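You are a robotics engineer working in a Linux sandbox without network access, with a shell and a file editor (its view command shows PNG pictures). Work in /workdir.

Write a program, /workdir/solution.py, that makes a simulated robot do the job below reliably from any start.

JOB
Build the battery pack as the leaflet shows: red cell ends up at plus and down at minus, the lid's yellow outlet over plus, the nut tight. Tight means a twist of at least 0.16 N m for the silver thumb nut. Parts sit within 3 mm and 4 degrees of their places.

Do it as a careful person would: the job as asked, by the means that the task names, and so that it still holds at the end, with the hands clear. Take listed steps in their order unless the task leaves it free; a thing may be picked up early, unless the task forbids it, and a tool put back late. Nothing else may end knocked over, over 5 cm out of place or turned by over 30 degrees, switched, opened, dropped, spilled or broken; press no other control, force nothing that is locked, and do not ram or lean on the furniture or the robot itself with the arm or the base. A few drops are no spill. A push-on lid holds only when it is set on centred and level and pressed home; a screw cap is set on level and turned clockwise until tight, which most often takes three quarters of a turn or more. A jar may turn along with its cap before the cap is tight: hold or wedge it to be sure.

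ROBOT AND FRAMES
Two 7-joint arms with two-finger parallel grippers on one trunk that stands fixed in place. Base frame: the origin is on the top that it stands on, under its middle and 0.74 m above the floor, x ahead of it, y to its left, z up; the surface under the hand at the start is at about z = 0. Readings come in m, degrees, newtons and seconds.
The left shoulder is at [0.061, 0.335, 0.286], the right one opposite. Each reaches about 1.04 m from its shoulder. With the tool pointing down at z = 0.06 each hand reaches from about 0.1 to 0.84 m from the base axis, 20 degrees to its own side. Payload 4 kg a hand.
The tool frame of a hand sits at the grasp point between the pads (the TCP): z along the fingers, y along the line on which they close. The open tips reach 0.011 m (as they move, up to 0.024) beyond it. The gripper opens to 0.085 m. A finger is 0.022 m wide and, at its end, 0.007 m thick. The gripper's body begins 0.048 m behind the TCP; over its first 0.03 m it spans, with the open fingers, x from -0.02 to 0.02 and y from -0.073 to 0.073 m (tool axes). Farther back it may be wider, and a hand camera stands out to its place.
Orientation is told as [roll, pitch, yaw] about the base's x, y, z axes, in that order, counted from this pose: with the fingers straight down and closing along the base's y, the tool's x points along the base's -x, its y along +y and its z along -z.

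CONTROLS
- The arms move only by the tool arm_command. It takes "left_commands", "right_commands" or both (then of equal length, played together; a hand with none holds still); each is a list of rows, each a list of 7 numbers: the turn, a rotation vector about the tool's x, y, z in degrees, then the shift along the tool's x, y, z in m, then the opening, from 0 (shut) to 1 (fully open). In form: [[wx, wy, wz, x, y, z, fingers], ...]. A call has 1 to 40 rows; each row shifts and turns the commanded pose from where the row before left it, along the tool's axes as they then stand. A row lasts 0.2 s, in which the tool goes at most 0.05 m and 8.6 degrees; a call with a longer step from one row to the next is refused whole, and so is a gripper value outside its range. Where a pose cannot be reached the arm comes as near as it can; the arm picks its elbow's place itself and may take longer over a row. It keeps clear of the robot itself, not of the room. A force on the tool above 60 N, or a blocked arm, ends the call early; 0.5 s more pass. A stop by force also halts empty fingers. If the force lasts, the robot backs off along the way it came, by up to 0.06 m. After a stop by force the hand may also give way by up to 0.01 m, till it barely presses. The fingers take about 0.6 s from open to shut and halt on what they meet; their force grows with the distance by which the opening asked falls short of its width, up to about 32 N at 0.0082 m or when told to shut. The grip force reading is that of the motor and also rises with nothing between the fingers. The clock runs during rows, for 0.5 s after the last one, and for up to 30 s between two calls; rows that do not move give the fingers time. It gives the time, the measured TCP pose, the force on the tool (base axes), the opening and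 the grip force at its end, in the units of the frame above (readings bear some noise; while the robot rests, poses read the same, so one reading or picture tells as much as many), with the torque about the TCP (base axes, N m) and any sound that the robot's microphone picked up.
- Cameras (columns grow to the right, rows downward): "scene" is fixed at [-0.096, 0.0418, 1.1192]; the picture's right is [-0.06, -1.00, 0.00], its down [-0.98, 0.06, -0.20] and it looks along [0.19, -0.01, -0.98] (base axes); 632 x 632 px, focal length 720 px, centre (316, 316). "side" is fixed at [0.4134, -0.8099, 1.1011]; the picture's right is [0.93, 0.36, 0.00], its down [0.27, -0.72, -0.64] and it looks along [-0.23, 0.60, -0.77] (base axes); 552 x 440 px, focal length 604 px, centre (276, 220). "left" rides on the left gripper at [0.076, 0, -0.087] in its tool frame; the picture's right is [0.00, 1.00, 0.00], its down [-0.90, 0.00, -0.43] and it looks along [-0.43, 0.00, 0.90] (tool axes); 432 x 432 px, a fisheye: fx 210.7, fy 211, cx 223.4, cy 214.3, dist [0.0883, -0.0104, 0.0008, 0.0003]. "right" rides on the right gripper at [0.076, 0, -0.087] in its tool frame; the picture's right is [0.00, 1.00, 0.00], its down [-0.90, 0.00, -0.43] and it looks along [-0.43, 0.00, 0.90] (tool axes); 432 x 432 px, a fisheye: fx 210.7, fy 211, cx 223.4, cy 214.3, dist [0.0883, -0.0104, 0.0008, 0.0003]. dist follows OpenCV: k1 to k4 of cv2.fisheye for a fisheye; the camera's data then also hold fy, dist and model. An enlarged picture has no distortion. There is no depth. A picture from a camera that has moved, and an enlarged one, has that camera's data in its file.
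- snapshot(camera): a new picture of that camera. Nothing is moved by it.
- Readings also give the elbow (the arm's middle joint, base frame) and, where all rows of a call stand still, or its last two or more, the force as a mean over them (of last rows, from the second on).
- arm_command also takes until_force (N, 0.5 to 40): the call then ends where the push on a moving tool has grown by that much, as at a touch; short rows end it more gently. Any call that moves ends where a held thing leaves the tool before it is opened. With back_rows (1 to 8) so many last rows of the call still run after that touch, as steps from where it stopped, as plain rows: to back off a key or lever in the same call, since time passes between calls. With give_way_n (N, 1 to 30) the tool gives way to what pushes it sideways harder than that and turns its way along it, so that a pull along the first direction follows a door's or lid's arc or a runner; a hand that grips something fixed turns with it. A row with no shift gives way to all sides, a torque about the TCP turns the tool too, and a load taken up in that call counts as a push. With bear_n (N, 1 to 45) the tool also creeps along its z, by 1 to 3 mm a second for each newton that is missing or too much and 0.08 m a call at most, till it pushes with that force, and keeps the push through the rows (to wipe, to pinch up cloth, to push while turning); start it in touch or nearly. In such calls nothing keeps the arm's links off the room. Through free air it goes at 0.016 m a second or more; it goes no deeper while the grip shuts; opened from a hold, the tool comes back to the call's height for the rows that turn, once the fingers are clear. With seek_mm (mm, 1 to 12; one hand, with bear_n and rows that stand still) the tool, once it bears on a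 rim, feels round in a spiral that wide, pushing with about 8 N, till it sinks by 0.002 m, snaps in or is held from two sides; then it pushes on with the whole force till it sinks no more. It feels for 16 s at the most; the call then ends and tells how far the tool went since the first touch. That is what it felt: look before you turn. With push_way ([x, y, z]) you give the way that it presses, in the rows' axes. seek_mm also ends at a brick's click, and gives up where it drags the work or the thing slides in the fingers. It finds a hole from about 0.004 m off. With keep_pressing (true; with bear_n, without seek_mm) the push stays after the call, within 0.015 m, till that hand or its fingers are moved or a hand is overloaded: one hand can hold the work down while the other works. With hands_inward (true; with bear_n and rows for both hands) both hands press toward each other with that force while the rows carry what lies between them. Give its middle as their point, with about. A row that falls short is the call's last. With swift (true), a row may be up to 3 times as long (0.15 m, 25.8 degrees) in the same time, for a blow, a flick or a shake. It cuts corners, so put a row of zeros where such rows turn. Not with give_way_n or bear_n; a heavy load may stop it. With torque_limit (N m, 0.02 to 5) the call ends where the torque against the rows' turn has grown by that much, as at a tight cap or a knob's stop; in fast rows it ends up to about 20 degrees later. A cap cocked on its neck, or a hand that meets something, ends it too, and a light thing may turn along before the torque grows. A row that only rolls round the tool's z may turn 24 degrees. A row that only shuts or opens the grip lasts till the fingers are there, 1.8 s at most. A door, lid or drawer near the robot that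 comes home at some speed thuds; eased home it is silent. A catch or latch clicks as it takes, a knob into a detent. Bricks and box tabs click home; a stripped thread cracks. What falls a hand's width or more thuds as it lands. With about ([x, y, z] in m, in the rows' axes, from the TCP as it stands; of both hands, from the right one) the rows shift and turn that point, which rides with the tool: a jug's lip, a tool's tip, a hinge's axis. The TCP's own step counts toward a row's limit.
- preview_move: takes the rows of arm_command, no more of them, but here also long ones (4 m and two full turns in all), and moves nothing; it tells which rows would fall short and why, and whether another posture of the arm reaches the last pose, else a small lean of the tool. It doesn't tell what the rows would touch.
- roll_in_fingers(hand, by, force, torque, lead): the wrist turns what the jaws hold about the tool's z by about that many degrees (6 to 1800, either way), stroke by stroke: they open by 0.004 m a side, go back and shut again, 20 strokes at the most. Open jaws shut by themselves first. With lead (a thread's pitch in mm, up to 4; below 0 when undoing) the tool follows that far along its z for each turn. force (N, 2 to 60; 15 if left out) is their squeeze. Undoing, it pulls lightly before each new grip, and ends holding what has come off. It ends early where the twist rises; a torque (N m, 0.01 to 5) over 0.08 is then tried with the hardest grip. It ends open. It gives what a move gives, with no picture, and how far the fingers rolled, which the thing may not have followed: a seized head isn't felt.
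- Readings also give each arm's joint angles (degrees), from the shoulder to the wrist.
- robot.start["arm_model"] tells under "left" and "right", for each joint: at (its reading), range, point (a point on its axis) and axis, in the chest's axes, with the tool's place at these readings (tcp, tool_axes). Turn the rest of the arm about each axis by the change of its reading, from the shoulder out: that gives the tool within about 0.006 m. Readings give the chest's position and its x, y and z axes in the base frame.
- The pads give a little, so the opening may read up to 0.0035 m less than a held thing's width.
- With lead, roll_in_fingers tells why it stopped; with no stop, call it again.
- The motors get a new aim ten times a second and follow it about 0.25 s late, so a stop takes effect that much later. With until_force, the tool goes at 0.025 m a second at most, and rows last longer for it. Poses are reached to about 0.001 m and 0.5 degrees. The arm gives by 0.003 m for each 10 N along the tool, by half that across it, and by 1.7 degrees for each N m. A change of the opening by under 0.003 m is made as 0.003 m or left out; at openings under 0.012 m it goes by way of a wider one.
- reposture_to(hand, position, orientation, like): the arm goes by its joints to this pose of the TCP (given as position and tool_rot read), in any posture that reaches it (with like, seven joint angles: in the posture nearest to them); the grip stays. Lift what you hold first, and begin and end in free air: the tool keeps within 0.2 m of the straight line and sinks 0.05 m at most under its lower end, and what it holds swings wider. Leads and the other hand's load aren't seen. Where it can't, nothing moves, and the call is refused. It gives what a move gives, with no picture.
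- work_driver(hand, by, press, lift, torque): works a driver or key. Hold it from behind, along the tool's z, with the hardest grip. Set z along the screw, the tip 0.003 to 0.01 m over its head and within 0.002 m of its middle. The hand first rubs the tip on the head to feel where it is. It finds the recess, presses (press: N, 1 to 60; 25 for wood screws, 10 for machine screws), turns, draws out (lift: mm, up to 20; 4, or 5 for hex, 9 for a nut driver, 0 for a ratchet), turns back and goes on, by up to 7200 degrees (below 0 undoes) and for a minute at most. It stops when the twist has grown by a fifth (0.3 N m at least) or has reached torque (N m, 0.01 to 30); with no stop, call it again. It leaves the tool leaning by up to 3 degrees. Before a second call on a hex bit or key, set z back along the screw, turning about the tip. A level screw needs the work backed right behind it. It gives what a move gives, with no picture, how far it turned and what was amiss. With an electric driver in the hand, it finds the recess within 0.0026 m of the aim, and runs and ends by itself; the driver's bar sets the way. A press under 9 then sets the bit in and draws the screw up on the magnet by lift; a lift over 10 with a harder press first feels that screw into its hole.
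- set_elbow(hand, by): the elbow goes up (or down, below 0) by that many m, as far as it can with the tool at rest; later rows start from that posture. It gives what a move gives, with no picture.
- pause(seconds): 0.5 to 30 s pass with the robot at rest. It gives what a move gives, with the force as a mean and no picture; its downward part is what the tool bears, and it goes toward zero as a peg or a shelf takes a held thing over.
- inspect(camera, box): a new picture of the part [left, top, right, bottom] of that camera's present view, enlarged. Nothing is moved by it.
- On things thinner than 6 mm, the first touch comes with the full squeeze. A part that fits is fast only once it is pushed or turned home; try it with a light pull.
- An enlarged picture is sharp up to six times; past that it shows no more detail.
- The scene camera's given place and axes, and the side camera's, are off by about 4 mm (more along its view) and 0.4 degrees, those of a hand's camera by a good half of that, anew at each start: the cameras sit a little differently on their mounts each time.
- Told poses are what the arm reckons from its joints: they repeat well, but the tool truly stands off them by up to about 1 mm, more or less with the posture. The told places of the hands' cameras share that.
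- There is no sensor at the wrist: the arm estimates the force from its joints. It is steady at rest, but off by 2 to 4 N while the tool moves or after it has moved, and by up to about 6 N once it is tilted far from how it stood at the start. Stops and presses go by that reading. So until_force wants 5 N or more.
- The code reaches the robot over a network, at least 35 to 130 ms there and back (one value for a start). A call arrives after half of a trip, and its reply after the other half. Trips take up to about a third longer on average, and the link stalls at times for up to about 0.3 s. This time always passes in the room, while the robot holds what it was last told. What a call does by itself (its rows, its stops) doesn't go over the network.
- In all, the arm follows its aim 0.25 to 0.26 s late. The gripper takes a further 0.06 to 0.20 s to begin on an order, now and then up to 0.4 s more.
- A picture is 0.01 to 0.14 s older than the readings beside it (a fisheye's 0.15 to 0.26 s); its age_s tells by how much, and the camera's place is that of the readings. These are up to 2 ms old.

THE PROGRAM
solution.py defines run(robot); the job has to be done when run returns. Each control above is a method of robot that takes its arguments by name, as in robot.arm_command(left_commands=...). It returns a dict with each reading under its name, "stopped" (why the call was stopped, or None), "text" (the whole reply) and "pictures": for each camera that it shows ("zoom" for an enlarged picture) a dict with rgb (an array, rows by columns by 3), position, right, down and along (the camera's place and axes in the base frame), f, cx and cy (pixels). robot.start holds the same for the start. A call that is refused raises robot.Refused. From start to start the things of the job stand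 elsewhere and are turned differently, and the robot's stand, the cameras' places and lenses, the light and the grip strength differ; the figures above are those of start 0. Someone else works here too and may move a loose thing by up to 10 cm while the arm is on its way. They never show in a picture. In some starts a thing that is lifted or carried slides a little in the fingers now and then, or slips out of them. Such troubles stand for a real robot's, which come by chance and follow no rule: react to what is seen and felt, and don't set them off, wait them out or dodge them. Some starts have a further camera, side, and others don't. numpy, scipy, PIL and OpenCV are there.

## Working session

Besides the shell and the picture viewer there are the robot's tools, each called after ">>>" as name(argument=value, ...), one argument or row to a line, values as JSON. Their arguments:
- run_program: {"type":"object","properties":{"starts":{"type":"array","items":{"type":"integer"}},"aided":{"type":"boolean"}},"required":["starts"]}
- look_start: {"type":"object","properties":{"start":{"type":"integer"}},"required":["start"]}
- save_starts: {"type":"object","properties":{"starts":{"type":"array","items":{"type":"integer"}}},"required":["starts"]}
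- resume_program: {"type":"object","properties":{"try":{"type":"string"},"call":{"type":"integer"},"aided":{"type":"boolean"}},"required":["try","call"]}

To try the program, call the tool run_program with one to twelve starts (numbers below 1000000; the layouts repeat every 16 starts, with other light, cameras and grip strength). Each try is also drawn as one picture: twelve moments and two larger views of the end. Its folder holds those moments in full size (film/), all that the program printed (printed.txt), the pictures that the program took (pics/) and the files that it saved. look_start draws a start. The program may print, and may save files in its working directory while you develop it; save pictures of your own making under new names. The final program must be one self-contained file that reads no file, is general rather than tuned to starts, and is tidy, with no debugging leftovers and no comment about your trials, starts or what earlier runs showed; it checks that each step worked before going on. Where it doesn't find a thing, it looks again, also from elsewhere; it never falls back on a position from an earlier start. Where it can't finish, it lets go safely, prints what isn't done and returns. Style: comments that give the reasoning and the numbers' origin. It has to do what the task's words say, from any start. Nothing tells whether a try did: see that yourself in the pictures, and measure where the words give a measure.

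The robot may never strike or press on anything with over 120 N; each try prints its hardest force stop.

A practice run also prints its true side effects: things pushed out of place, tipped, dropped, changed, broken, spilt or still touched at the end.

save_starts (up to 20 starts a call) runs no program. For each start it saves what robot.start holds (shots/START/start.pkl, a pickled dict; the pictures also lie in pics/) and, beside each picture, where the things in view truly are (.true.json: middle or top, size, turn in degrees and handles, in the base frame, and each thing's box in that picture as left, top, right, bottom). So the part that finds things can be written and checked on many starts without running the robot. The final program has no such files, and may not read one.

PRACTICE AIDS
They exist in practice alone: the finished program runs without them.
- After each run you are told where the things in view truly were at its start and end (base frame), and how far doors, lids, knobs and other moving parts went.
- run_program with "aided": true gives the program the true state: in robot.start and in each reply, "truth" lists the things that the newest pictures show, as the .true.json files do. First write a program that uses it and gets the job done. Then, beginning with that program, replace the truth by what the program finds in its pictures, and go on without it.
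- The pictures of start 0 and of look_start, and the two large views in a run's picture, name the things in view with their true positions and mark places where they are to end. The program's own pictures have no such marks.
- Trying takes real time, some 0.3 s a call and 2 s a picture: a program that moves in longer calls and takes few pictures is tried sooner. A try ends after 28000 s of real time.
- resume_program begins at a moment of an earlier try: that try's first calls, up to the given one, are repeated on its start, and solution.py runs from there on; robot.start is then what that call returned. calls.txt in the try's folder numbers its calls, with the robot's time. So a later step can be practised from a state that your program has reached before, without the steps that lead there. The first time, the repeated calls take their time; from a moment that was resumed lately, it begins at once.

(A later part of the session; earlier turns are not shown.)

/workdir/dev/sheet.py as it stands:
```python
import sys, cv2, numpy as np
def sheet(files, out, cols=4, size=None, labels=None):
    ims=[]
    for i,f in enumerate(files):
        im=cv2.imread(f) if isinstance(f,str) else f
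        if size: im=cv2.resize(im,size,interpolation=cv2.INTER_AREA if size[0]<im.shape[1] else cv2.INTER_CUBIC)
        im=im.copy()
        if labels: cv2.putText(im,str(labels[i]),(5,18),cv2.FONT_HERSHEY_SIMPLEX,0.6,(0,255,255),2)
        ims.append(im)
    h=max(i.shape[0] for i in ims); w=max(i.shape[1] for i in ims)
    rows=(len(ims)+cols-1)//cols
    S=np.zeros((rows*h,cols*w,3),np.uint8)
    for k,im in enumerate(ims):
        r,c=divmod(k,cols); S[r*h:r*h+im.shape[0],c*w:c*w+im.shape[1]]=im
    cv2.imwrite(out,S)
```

View /workdir/view/scene0.png

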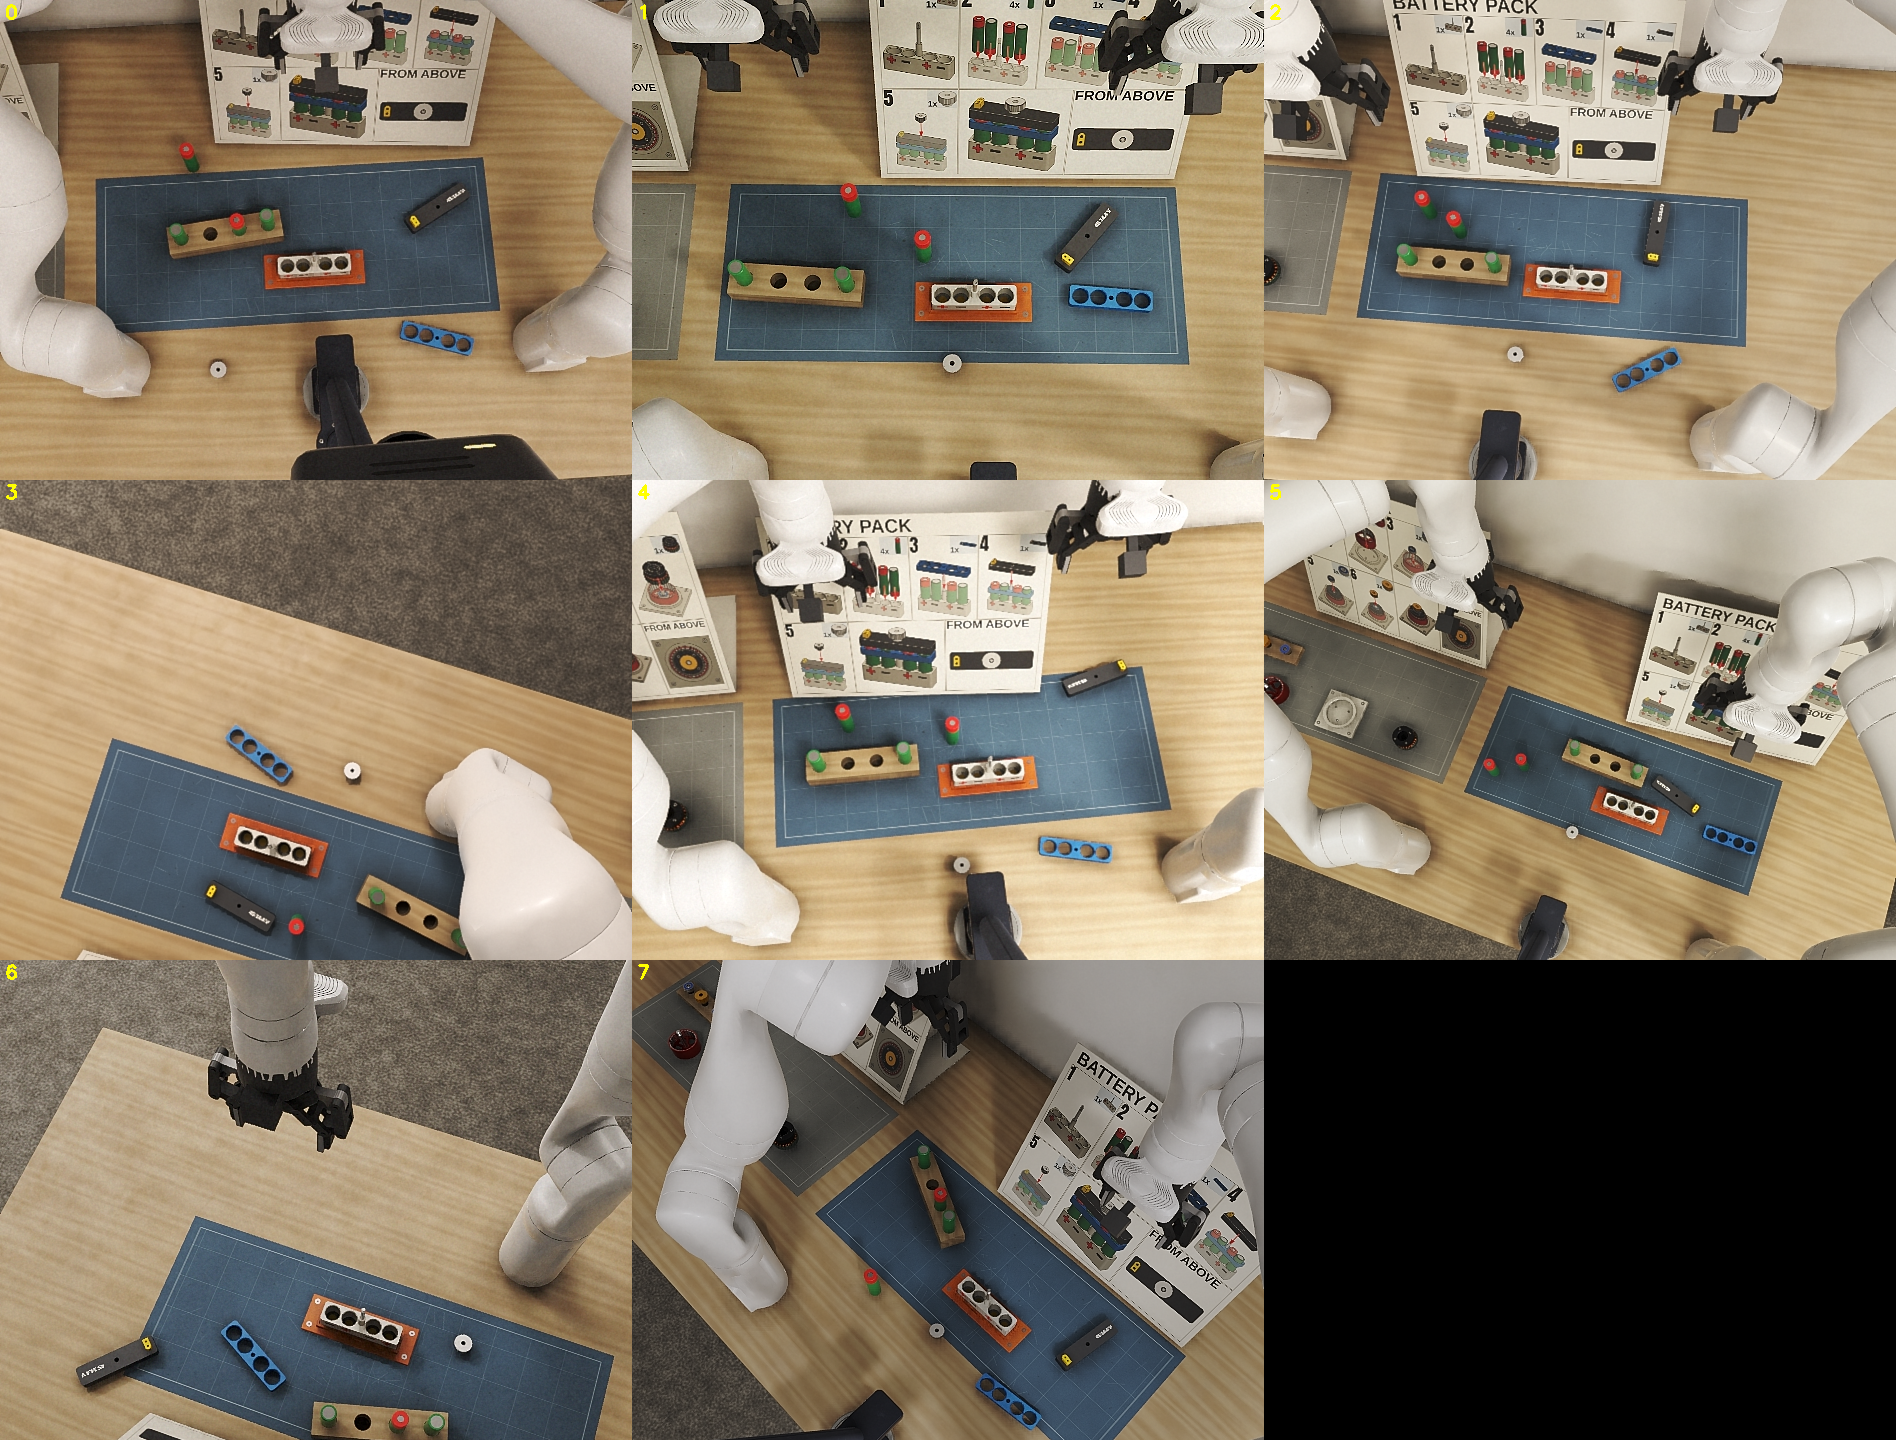

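View /workdir/view/scene8.png

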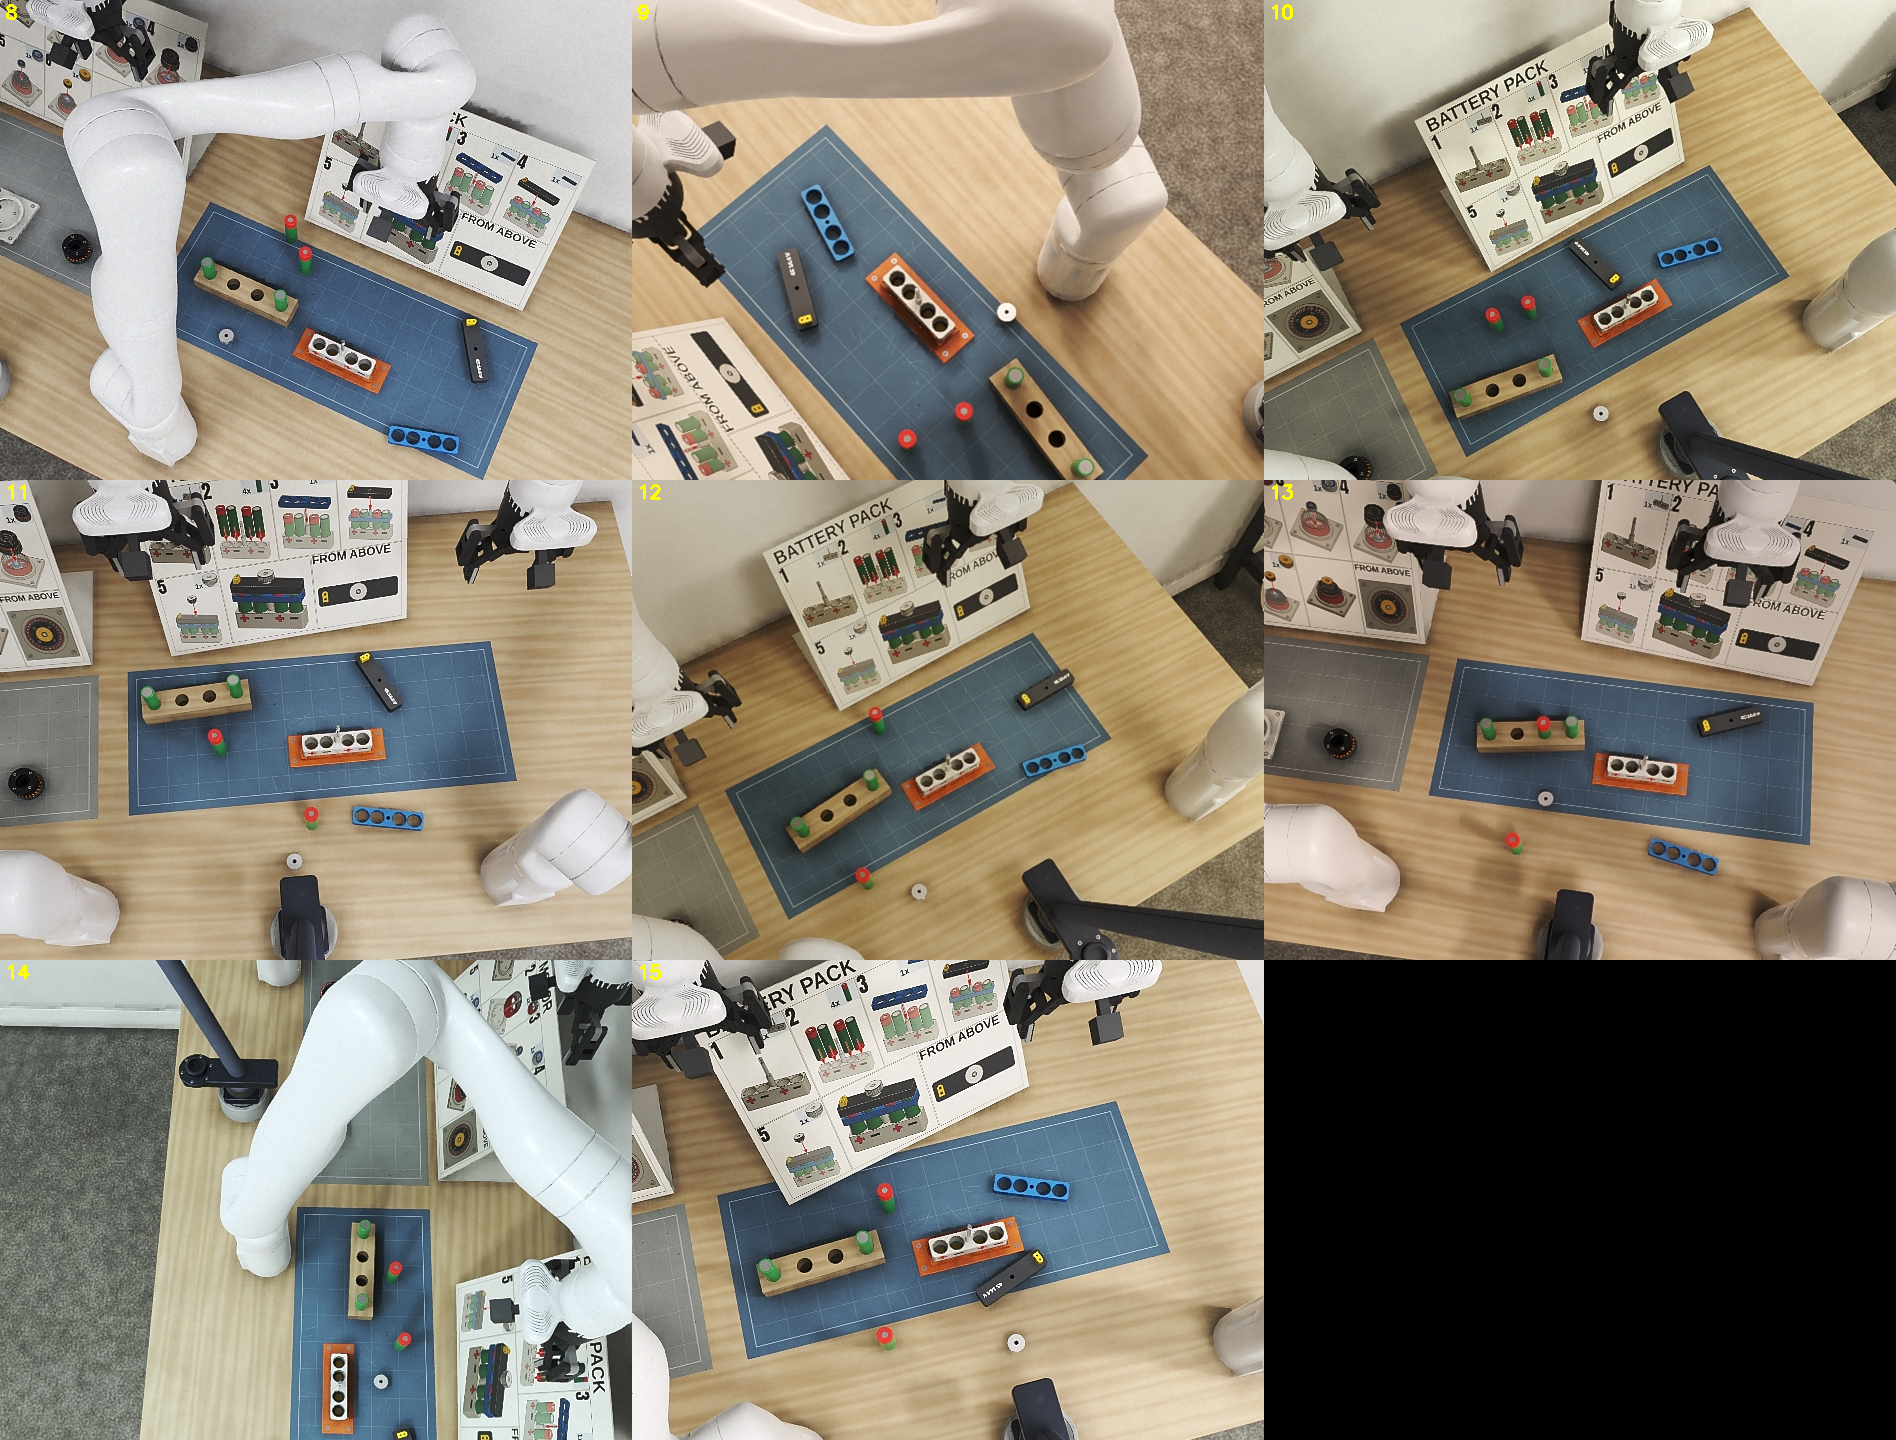

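```bash
cd /workdir; cat > solution.py <<'E'
import numpy as np, cv2, os, json
from scipy.spatial.transform import Rotation as Rot
def run(robot):
    print(os.getcwd(), os.listdir('.'))
    print([a for a in dir(robot) if not a.startswith('_')])
    print(robot.start.get('truth'))
    def zoom(cam, box, name):
        r = robot.inspect(camera=cam, box=box)
        p = r['pictures']['zoom']
        print(name, {k:(v if k!='rgb' else v.shape) for k,v in p.items()})
        print(r['text'])
        cv2.imwrite(name+'.png', p['rgb'][:,:,::-1])
    zoom('scene',[70,0,440,290],'leaf')
    zoom('scene',[90,60,250,210],'leaf1')
    zoom('scene',[170,90,330,250],'leaf2')
    zoom('scene',[280,200,400,300],'shell')
    zoom('scene',[340,240,440,340],'lid')
    zoom('scene',[355,160,455,260],'spacer')
    zoom('scene',[355,360,405,410],'nut')
    zoom('right',[100,0,330,200],'rz')
    r=robot.snapshot(camera='right'); print(r.keys(), r['text'])
    r=robot.arm_command(right_commands=[[0,0,0,0,0,-0.01,1]]); print(r.keys(), r['text'], r['pictures'].keys())
    r=robot.preview_move(right_commands=[[0,0,0,0,0,0.2,1],[0,0,170,0,0,0,1]]); print(r.keys(), r['text'])
E
```

```text
(no output)
```

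>>> run_program(
  starts=[15],
  aided=true,
)

```text
start 15: the program ran to its end; ended at 2 s after 11 calls; force stops 0; side effects: none; picture: runs/002_start15/film.png
truly, at the start (base frame, m): 
truly, at the end (base frame, m): 
y([ 0.2583, -0.0672, -0.9637]), 'f': 4389.7, 'cx': -151.7, 'cy': 480.3, 'age_s': 0.093, 'rgb': (632, 632, 3)}
6.32 times; it has an f, cx and cy of its own
spacer {'position': array([0.0082, 0.1307, 0.9882]), 'right': array([-0.2518, -0.9678,  0.    ]), 'down': array([-0.9327,  0.2427, -0.2669]), 'along': array([ 0.2583, -0.0672, -0.9637]), 'f': 4389.7, 'cx': -246.5, 'cy': 985.9, 'age_s': 0.089, 'rgb': (632, 632, 3)}
6.32 times; it has an f, cx and cy of its own
nut {'position': array([0.0082, 0.1307, 0.9882]), 'right': array([-0.2518, -0.9678,  0.    ]), 'down': array([-0.9327,  0.2427, -0.2669]), 'along': array([ 0.2583, -0.0672, -0.9637]), 'f': 8779.4, 'cx': -493.0, 'cy': -556.2, 'age_s': 0.105, 'rgb': (632, 632, 3)}
12.64 times; it has an f, cx and cy of its own
rz {'position': array([ 0.3665, -0.1251,  0.3877]), 'right': array([2.e-04, 1.e+00, 5.e-04]), 'down': array([ 9.022e-01, -5.000e-04,  4.313e-01]), 'along': array([ 4.313e-01,  3.000e-04, -9.022e-01]), 'f': 255.0, 'cx': 235.7, 'cy': 429.0, 'age_s': 0.235, 'rgb': (432, 432, 3)}
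1.21 times; it has an f, cx and cy of its own
dict_keys(['stopped', 'text', 'taken', 'truth', 'pictures']) taken
dict_keys(['stopped', 'text', 'time', 'left_position', 'left_tool_rot', 'left_wrist_force', 'left_wrist_torque', 'left_grip_width', 'left_grasp_force', 'left_joint angles', 'left_elbow', 'right_position', 'right_tool_rot', 'right_wrist_force', 'right_wrist_torque', 'right_grip_width', 'right_grasp_force', 'right_joint angles', 'right_elbow', "right joints allow a turn about the tool's z of", 'chest position', 'chest axes', 'truth', 'pictures']) time: 2.0
left_position: [0.5151, 0.272, 0.2854]
left_tool_rot: [0.1, 0.0, 0.0]
left_wrist_force: [0.0, 0.1, 0.0]
left_wrist_torque: [0.0, -0.01, -0.01]
left_grip_width: 0.0851
left_grasp_force: 0.0
left_joint angles: [-18.8, 26.9, -40.8, 82.4, 17.7, 77.2, 157.2]
left_elbow: [0.2349, 0.3969, 0.6631]
right_position: [0.4425, -0.1253, 0.3106]
right_tool_rot: [0.0, -0.1, 0.0]
right_wrist_force: [-1.7, -1.4, -0.1]
right_wrist_torque: [0.24, -0.36, -0.08]
right_grip_width: 0.0851
right_grasp_force: 0.0
right_joint angles: [3.9, 21.0, -35.0, 84.0, 12.1, 78.7, 140.6]
right_elbow: [0.2078, -0.3271, 0.6802]
right joints allow a turn about the tool's z of: [340.0, -80.0]
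chest position: [-0.0, -0.0, 0.2859]
chest axes: [[1.0, 0.0, 0.0], [0.0, 1.0, 0.0], [0.0, 0.0, 1.0]] dict_keys([])
dict_keys(['stopped', 'text', 'every row is in reach', 'truth', 'pictures']) every row is in reach
```

```bash
cd /workdir; ls -R runs | head -60; head -c 5000 runs/002_start15/printed.txt; cat runs/002_start15/calls.txt
```

```text
runs:
002_start15

runs/002_start15:
calls.txt
film
film.png
leaf.png
leaf1.png
leaf2.png
lid.png
nut.png
pics
printed.txt
rz.png
shell.png
solution.py
spacer.png

runs/002_start15/film:
00_0s.png
01_0s.png
02_0s.png
03_0s.png
04_0s.png
05_0s.png
06_2s.png
07_2s.png
08_2s.png
09_2s.png
10_2s.png
11_2s.png

runs/002_start15/pics:
000_left.json
000_left.png
000_right.json
000_right.png
000_scene.json
000_scene.png
000_side.json
000_side.png
001_zoom.json
001_zoom.png
002_zoom.json
002_zoom.png
003_zoom.json
003_zoom.png
004_zoom.json
004_zoom.png
005_zoom.json
005_zoom.png
006_zoom.json
006_zoom.png
007_zoom.json
007_zoom.png
008_zoom.json
008_zoom.png
009_right.json
009_right.png
/workdir/runs/002_start15 ['.link', 'solution.py', 'printed.txt', 'pics']
['Refused', 'start']
[]
leaf {'position': array([0.0082, 0.1307, 0.9882]), 'right': array([-0.2518, -0.9678,  0.    ]), 'down': array([-0.9327,  0.2427, -0.2669]), 'along': array([ 0.2583, -0.0672, -0.9637]), 'f': 1186.4, 'cx': 420.2, 'cy': 539.8, 'age_s': 0.069, 'rgb': (632, 632, 3)}
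1.71 times; it has an f, cx and cy of its own
leaf1 {'position': array([0.0082, 0.1307, 0.9882]), 'right': array([-0.2518, -0.9678,  0.    ]), 'down': array([-0.9327,  0.2427, -0.2669]), 'along': array([ 0.2583, -0.0672, -0.9637]), 'f': 2743.6, 'cx': 892.7, 'cy': 1031.0, 'age_s': 0.075, 'rgb': (632, 632, 3)}
3.95 times; it has an f, cx and cy of its own
leaf2 {'position': array([0.0082, 0.1307, 0.9882]), 'right': array([-0.2518, -0.9678,  0.    ]), 'down': array([-0.9327,  0.2427, -0.2669]), 'along': array([ 0.2583, -0.0672, -0.9637]), 'f': 2743.6, 'cx': 576.7, 'cy': 892.7, 'age_s': 0.081, 'rgb': (632, 632, 3)}
3.95 times; it has an f, cx and cy of its own
shell {'position': array([0.0082, 0.1307, 0.9882]), 'right': array([-0.2518, -0.9678,  0.    ]), 'down': array([-0.9327,  0.2427, -0.2669]), 'along': array([ 0.2583, -0.0672, -0.9637]), 'f': 3658.1, 'cx': 189.6, 'cy': 663.6, 'age_s': 0.087, 'rgb': (632, 632, 3)}
5.27 times; it has an f, cx and cy of its own
lid {'position': array([0.0082, 0.1307, 0.9882]), 'right': array([-0.2518, -0.9678,  0.    ]), 'down': array([-0.9327,  0.2427, -0.2669]), 'along': array([ 0.2583, -0.0672, -0.9637]), 'f': 4389.7, 'cx': -151.7, 'cy': 480.3, 'age_s': 0.093, 'rgb': (632, 632, 3)}
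6.32 times; it has an f, cx and cy of its own
spacer {'position': array([0.0082, 0.1307, 0.9882]), 'right': array([-0.2518, -0.9678,  0.    ]), 'down': array([-0.9327,  0.2427, -0.2669]), 'along': array([ 0.2583, -0.0672, -0.9637]), 'f': 4389.7, 'cx': -246.5, 'cy': 985.9, 'age_s': 0.089, 'rgb': (632, 632, 3)}
6.32 times; it has an f, cx and cy of its own
nut {'position': array([0.0082, 0.1307, 0.9882]), 'right': array([-0.2518, -0.9678,  0.    ]), 'down': array([-0.9327,  0.2427, -0.2669]), 'along': array([ 0.2583, -0.0672, -0.9637]), 'f': 8779.4, 'cx': -493.0, 'cy': -556.2, 'age_s': 0.105, 'rgb': (632, 632, 3)}
12.64 times; it has an f, cx and cy of its own
rz {'position': array([ 0.3665, -0.1251,  0.3877]), 'right': array([2.e-04, 1.e+00, 5.e-04]), 'down': array([ 9.022e-01, -5.000e-04,  4.313e-01]), 'along': array([ 4.313e-01,  3.000e-04, -9.022e-01]), 'f': 255.0, 'cx': 235.7, 'cy': 429.0, 'age_s': 0.235, 'rgb': (432, 432, 3)}
1.21 times; it has an f, cx and cy of its own
dict_keys(['stopped', 'text', 'taken', 'truth', 'pictures']) taken
dict_keys(['stopped', 'text', 'time', 'left_position', 'left_tool_rot', 'left_wrist_force', 'left_wrist_torque', 'left_grip_width', 'left_grasp_force', 'left_joint angles', 'left_elbow', 'right_position', 'right_tool_rot', 'right_wrist_force', 'right_wrist_torque', 'right_grip_width', 'right_grasp_force', 'right_joint angles', 'right_elbow', "right joints allow a turn about the tool's z of", 'chest position', 'chest axes', 'truth', 'pictures']) time: 2.0
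left_position: [0.5151, 0.272, 0.2854]
left_tool_rot: [0.1, 0.0, 0.0]
left_wrist_force: [0.0, 0.1, 0.0]
left_wrist_torque: [0.0, -0.01, -0.01]
left_grip_width: 0.0851
left_grasp_force: 0.0
left_joint angles: [-18.8, 26.9, -40.8, 82.4, 17.7, 77.2, 157.2]
left_elbow: [0.2349, 0.3969, 0.6631]
right_position: [0.4425, -0.1253, 0.3106]
right_tool_rot: [0.0, -0.1, 0.0]
right_wrist_force: [-1.7, -1.4, -0.1]
right_wrist_torque: [0.24, -0.36, -0.08]
right_grip_width: 0.0851
right_grasp_force: 0.0
right_joint angles: [3.9, 21.0, -35.0, 84.0, 12.1, 78.7, 140.6]
right_elbow: [0.2078, -0.3271, 0.6802]
right joints allow a turn about the tool's z of: [340.0, -80.0]
chest position: [-0.0, -0.0, 0.2859]
chest axes: [[1.0, 0.0, 0.0], [0.0, 1.0, 0.0], [0.0, 0.0, 1.0]] dict_keys([])
dict_keys(['stopped', 'text', 'every row is in reach', 'truth', 'pictures']) every row is in reach
1 0.1 s inspect
2 0.2 s inspect
3 0.4 s inspect
4 0.5 s inspect
5 0.7 s inspect
6 0.8 s inspect
7 0.9 s inspect
8 1.1 s inspect
9 1.2 s snapshot
10 2.0 s arm_command
11 2.1 s preview_move
```

```bash
cd /workdir; python3 -c "
import sys; sys.path.insert(0,'dev')
from sheet import *
d='runs/002_start15/'
sheet([d+n+'.png' for n in ['leaf','leaf1','leaf2','shell','lid','spacer']],'view/a.png',3)
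"
```

```text
(no output)
```

View /workdir/view/a.png

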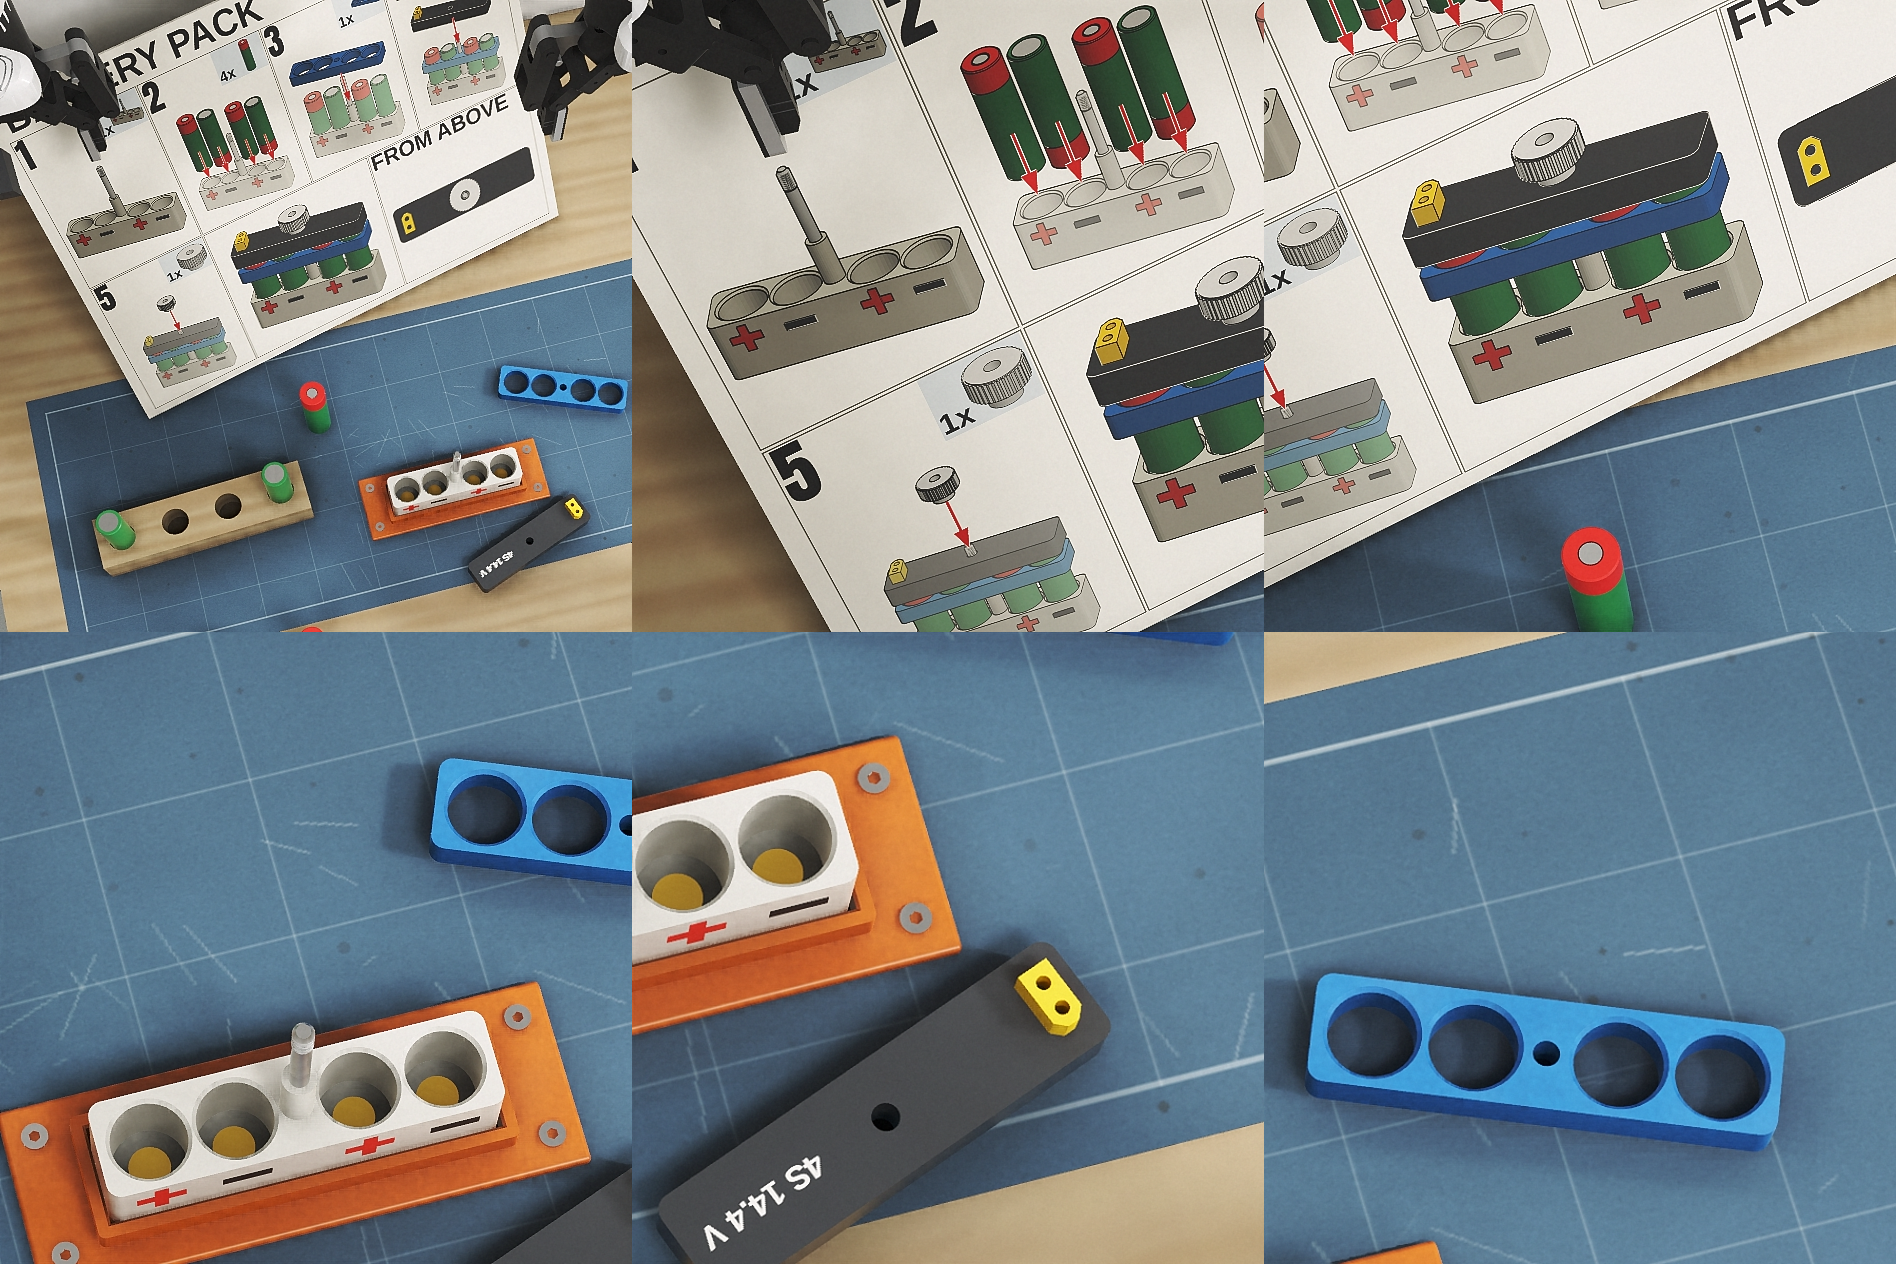

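```bash
cd /workdir
cat > dev/xlib.py <<'E'
import numpy as np, cv2, os, json
from scipy.spatial.transform import Rotation as Rot
R0=np.diag([-1.,1,-1])
def Rz(a): return Rot.from_euler('z',a,degrees=True).as_matrix()
def proj(pic,P):
    P=np.atleast_2d(P)-np.array(pic['position'])
    x,y,z=P@np.array(pic['right']),P@np.array(pic['down']),P@np.array(pic['along'])
    if pic.get('model')=='fisheye':
        r=np.hypot(x,y)+1e-12; t=np.arctan2(r,z); k=pic['dist']
        td=t*(1+k[0]*t**2+k[1]*t**4+k[2]*t**6+k[3]*t**8)
        return np.c_[pic['cx']+pic['f']*td*x/r, pic['cy']+pic['fy']*td*y/r]
    return np.c_[pic['cx']+pic['f']*x/z, pic['cy']+pic['f']*y/z]
class X:
    def __init__(s,robot,h='right'):
        s.r=robot; s.h=h; s.last=robot.start; s.g=1.0; s.yaw=0.
    def pose(s):
        return np.array(s.last[s.h+'_position']), Rot.from_euler('xyz',s.last[s.h+'_tool_rot'],degrees=True).as_matrix()@R0
    def rows(s,p1,yaw,step=0.04,R1=None):
        p,R=s.pose(); p1=np.array(p1,float)
        dy=yaw-s.yaw
        R1=Rz(yaw)@R0 if R1 is None else R1
        res=Rot.from_matrix((Rz(dy)@R).T@R1).as_rotvec()
        n=int(max(1,np.ceil(np.linalg.norm(p1-p)/step),np.ceil((abs(dy)+np.degrees(np.linalg.norm(res)))/8.3)))
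        out=[];pp,RR=p,R
        for i in range(1,n+1):
            t=i/n; q=p+(p1-p)*t; Q=Rz(dy*t)@R@Rot.from_rotvec(res*t).as_matrix()
            out.append([*np.degrees(Rot.from_matrix(RR.T@Q).as_rotvec()),*(RR.T@(q-pp)),s.g]); pp,RR=q,Q
        return [[float(v) for v in r] for r in out]
    def cmd(s,rows,**kw):
        for i in range(0,len(rows),40):
            s.last=s.r.arm_command(**{s.h+'_commands':rows[i:i+40]},**kw)
        return s.last
    def go(s,p1,yaw=None,step=0.04,R1=None,**kw):
        yaw=s.yaw if yaw is None else yaw
        s.cmd(s.rows(p1,yaw,step,R1),**kw); s.yaw=yaw
        s.rep('go %s %s err %s'%(np.round(p1,4),yaw,np.round((s.pose()[0]-p1)*1000,1)))
    def rep(s,t=''):
        l=s.last;h=s.h
        print(t,'t',l['time'],l[h+'_position'],l[h+'_tool_rot'],'F',l[h+'_wrist_force'],'T',l[h+'_wrist_torque'],'w',l[h+'_grip_width'],l[h+'_grasp_force'],'q',l[h+'_joint angles'],l['stopped'] or '')
    def grip(s,g,n=1):
        s.g=g; s.cmd([[0,0,0,0,0,0,g]]*n); s.rep('grip')
    def snap(s,cam=None):
        cam=cam or s.h
        r=s.r.snapshot(camera=cam); s.truth=r.get('truth'); return r['pictures'][cam]
    def zoom(s,pic,P,half,cam=None):
        P=np.array(P,float); c=proj(pic,P)[0]
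        d=np.linalg.norm(P-pic['position']); h=half/d*pic['f']
        H,W=pic['rgb'].shape[:2]
        box=[int(max(0,c[0]-h)),int(max(0,c[1]-h)),int(min(W,c[0]+h)),int(min(H,c[1]+h))]
        r=s.r.inspect(camera=cam or s.h,box=box); s.truth=r.get('truth'); return r['pictures']['zoom']
E
cat > solution.py <<'E'
import sys; sys.path.insert(0,'/workdir/dev')
from xlib import *
def run(robot):
    T={t['name']:t for t in robot.start['truth']}
    L=X(robot,'left'); L.go([0.35,0.45,0.35])
    x=X(robot); x.last=L.last
    c=np.array(T['white pack shell']['centre']); c[2]=0.04
    x.go([c[0],c[1],0.25])
    for z,yaws in ((0.22,(0,-90,-180,-270)),(0.125,(-270,-180,-90,0))):
        for yaw in yaws:
            x.go([c[0],c[1],z],yaw); x.go([c[0],c[1],z],yaw)
            p=x.snap(); x.zoom(p,c,0.08)
    # oblique looks at the side faces
    x.go([c[0]-0.06,c[1],0.07+0.05],0); p=x.snap(); x.zoom(p,c,0.08)
    x.go([c[0]-0.06,c[1],0.07],0); p=x.snap(); x.zoom(p,c,0.08); x.zoom(p,[c[0],c[1],0.075],0.03)
    x.go([c[0]-0.06,c[1],0.14],0)
    x.go([c[0]+0.05,c[1],0.14],-180); p=x.snap(); x.zoom(p,c,0.08)
    for n,h in (('blue cell spacer',0.07),('black contact lid',0.07),('silver thumb nut',0.03)):
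        t=T[n]; q=np.array(t['centre'])
        x.go([*x.pose()[0][:2],0.15])
        for yaw in (-180,-90):
            x.go([q[0],q[1],0.15],yaw); x.go([q[0],q[1],0.06],yaw)
            p=x.snap(); x.zoom(p,q,h)
            x.go([q[0],q[1],0.15],yaw)
    raise SystemExit
E
```

```text
(no output)
```

>>> run_program(
  starts=[2],
  aided=true,
)

```text
start 2: the program ran to its end; ended at 71 s after 78 calls; force stops 0; side effects: none; picture: runs/003_start2/film.png
truly, at the start (base frame, m): green cell middle [0.405, 0.171, 0.035], turned -155.0 degrees; green cell middle [0.311, 0.184, 0.041], turned 89.0 degrees; green cell middle [0.374, 0.115, 0.035], turned -95.0 degrees; green cell middle [0.309, 0.046, 0.041], turned 89.0 degrees; blue cell spacer middle [0.163, -0.211, 0.006], turned -60.0 degrees; black contact lid middle [0.396, -0.216, 0.011], turned -7.0 degrees; silver thumb nut middle [0.171, 0.001, 0.008], turned 111.0 degrees; leaflet middle [0.575, -0.004, 0.133], turned -88.0 degrees; wooden cell rack middle [0.31, 0.115, 0.015], turned -91.0 degrees; white pack shell middle [0.299, -0.08, 0.049], turned -90.0 degrees; wound stator middle [0.279, 0.43, 0.016], turned -90.0 degrees; leaflet middle [0.587, 0.54, 0.133], turned -90.0 degrees
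truly, at the end (base frame, m): green cell middle [0.405, 0.171, 0.035], turned -155.0 degrees; green cell middle [0.311, 0.184, 0.041], turned 89.0 degrees; green cell middle [0.374, 0.115, 0.035], turned -95.0 degrees; green cell middle [0.309, 0.046, 0.041], turned 89.0 degrees; blue cell spacer middle [0.163, -0.211, 0.006], turned -60.0 degrees; black contact lid middle [0.396, -0.216, 0.011], turned -7.0 degrees; silver thumb nut middle [0.167, 0.072, 0.008], turned 119.0 degrees; white pack shell middle [0.299, -0.08, 0.049], turned -90.0 degrees; wooden cell rack middle [0.31, 0.115, 0.015], turned -91.0 degrees; wound stator middle [0.279, 0.43, 0.016], turned -90.0 degrees; leaflet middle [0.587, 0.54, 0.133], turned -90.0 degrees; leaflet middle [0.575, -0.004, 0.133], turned -88.0 degrees
7, -49.9, 115.5, 27.3, 49.3, -46.5] 
go [ 0.396 -0.216  0.06 ] -180 err [-0.9 -0.3 -0.2] t 52.6 [0.3951, -0.2163, 0.0598] [0.1, -0.1, -179.8] F [0.1, 0.2, -0.3] T [-0.07, -0.08, 0.13] w 0.0852 0.1 q [-8.7, 36.8, -38.3, 121.7, 40.6, 35.0, -58.6] 
go [ 0.396 -0.216  0.15 ] -180 err [-0.1 -0.2  0.3] t 54.0 [0.3959, -0.2162, 0.1503] [0.2, 0.4, 179.7] F [0.0, 0.9, -0.5] T [-0.16, -0.02, 0.0] w 0.0852 0.1 q [-18.3, 27.2, -50.3, 116.0, 28.0, 49.2, -48.0] 
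go [ 0.396 -0.216  0.15 ] -90 err [0.3 0.1 0.5] t 56.8 [0.3963, -0.2159, 0.1505] [-0.1, 0.2, -90.1] F [-0.7, -1.4, -0.1] T [0.21, -0.19, -0.2] w 0.0852 0.0 q [-29.7, 40.7, -74.0, 115.3, 45.6, 60.7, 23.9] 
go [ 0.396 -0.216  0.06 ] -90 err [-1.7  0.1 -1. ] t 58.1 [0.3943, -0.2159, 0.059] [-0.2, 0.2, -90.0] F [0.6, 0.4, -0.6] T [-0.05, -0.02, -0.01] w 0.0852 0.0 q [-21.8, 48.3, -61.2, 121.5, 59.6, 49.0, 13.0] 
go [ 0.396 -0.216  0.15 ] -90 err [1.1 0.2 0.5] t 59.5 [0.3971, -0.2158, 0.1505] [0.3, -0.2, -89.9] F [0.0, -0.3, -0.2] T [0.11, 0.05, 0.06] w 0.0852 0.1 q [-29.4, 40.6, -74.0, 115.4, 46.2, 60.9, 23.3] 
go [ 0.3971 -0.2158  0.15  ] -90 err [ 0.  -0.1  0.4] t 60.3 [0.3971, -0.2159, 0.1504] [0.0, -0.2, -89.9] F [0.6, -0.4, -0.2] T [0.09, 0.11, 0.06] w 0.0852 0.1 q [-29.3, 40.8, -74.0, 115.1, 46.0, 61.2, 23.5] 
go [0.171 0.001 0.15 ] -180 err [ 0.4 -0.1  1.3] t 63.0 [0.1714, 0.0009, 0.1513] [-0.1, -0.1, -180.0] F [-0.1, -0.3, -1.0] T [0.08, 0.0, -0.06] w 0.0852 0.1 q [37.6, 24.4, -44.2, 116.7, 22.9, 47.6, -95.1] 
go [0.171 0.001 0.06 ] -180 err [-0.3  0.4  0.5] t 64.2 [0.1707, 0.0014, 0.0605] [-0.1, -0.3, -179.8] F [-0.7, -0.7, 0.8] T [0.02, -0.11, 0.07] w 0.0852 0.1 q [46.8, 34.8, -33.5, 122.8, 35.6, 32.2, -106.4] 
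go [0.171 0.001 0.15 ] -180 err [-0.1 -0.3 -0.3] t 65.6 [0.1709, 0.0007, 0.1497] [0.1, 0.2, 179.8] F [0.7, -1.3, -0.8] T [0.31, -0.01, 0.0] w 0.0852 0.1 q [37.6, 24.9, -44.9, 116.8, 24.0, 47.6, -96.6] 
go [0.171 0.001 0.15 ] -90 err [ 0.  -0.1 -0.1] t 68.3 [0.171, 0.0009, 0.1499] [0.0, 0.3, -90.0] F [0.1, 0.5, -0.4] T [-0.03, -0.12, -0.04] w 0.0852 0.1 q [24.1, 36.4, -69.4, 116.7, 41.8, 56.6, -25.1] 
go [0.171 0.001 0.06 ] -90 err [-0.7 -0.3 -0.7] t 69.5 [0.1703, 0.0007, 0.0593] [-0.2, -0.1, -90.3] F [0.8, -0.8, 0.1] T [0.19, 0.07, 0.05] w 0.0852 0.0 q [33.3, 44.6, -56.1, 122.4, 55.9, 44.5, -36.8] 
go [0.171 0.001 0.15 ] -90 err [ 0.  -0.4 -0.1] t 70.8 [0.171, 0.0006, 0.1499] [0.2, -0.1, -89.6] F [-0.1, 0.4, -0.7] T [-0.07, -0.12, -0.01] w 0.0852 0.1 q [24.4, 36.6, -69.5, 116.5, 41.9, 57.1, -25.0]
```

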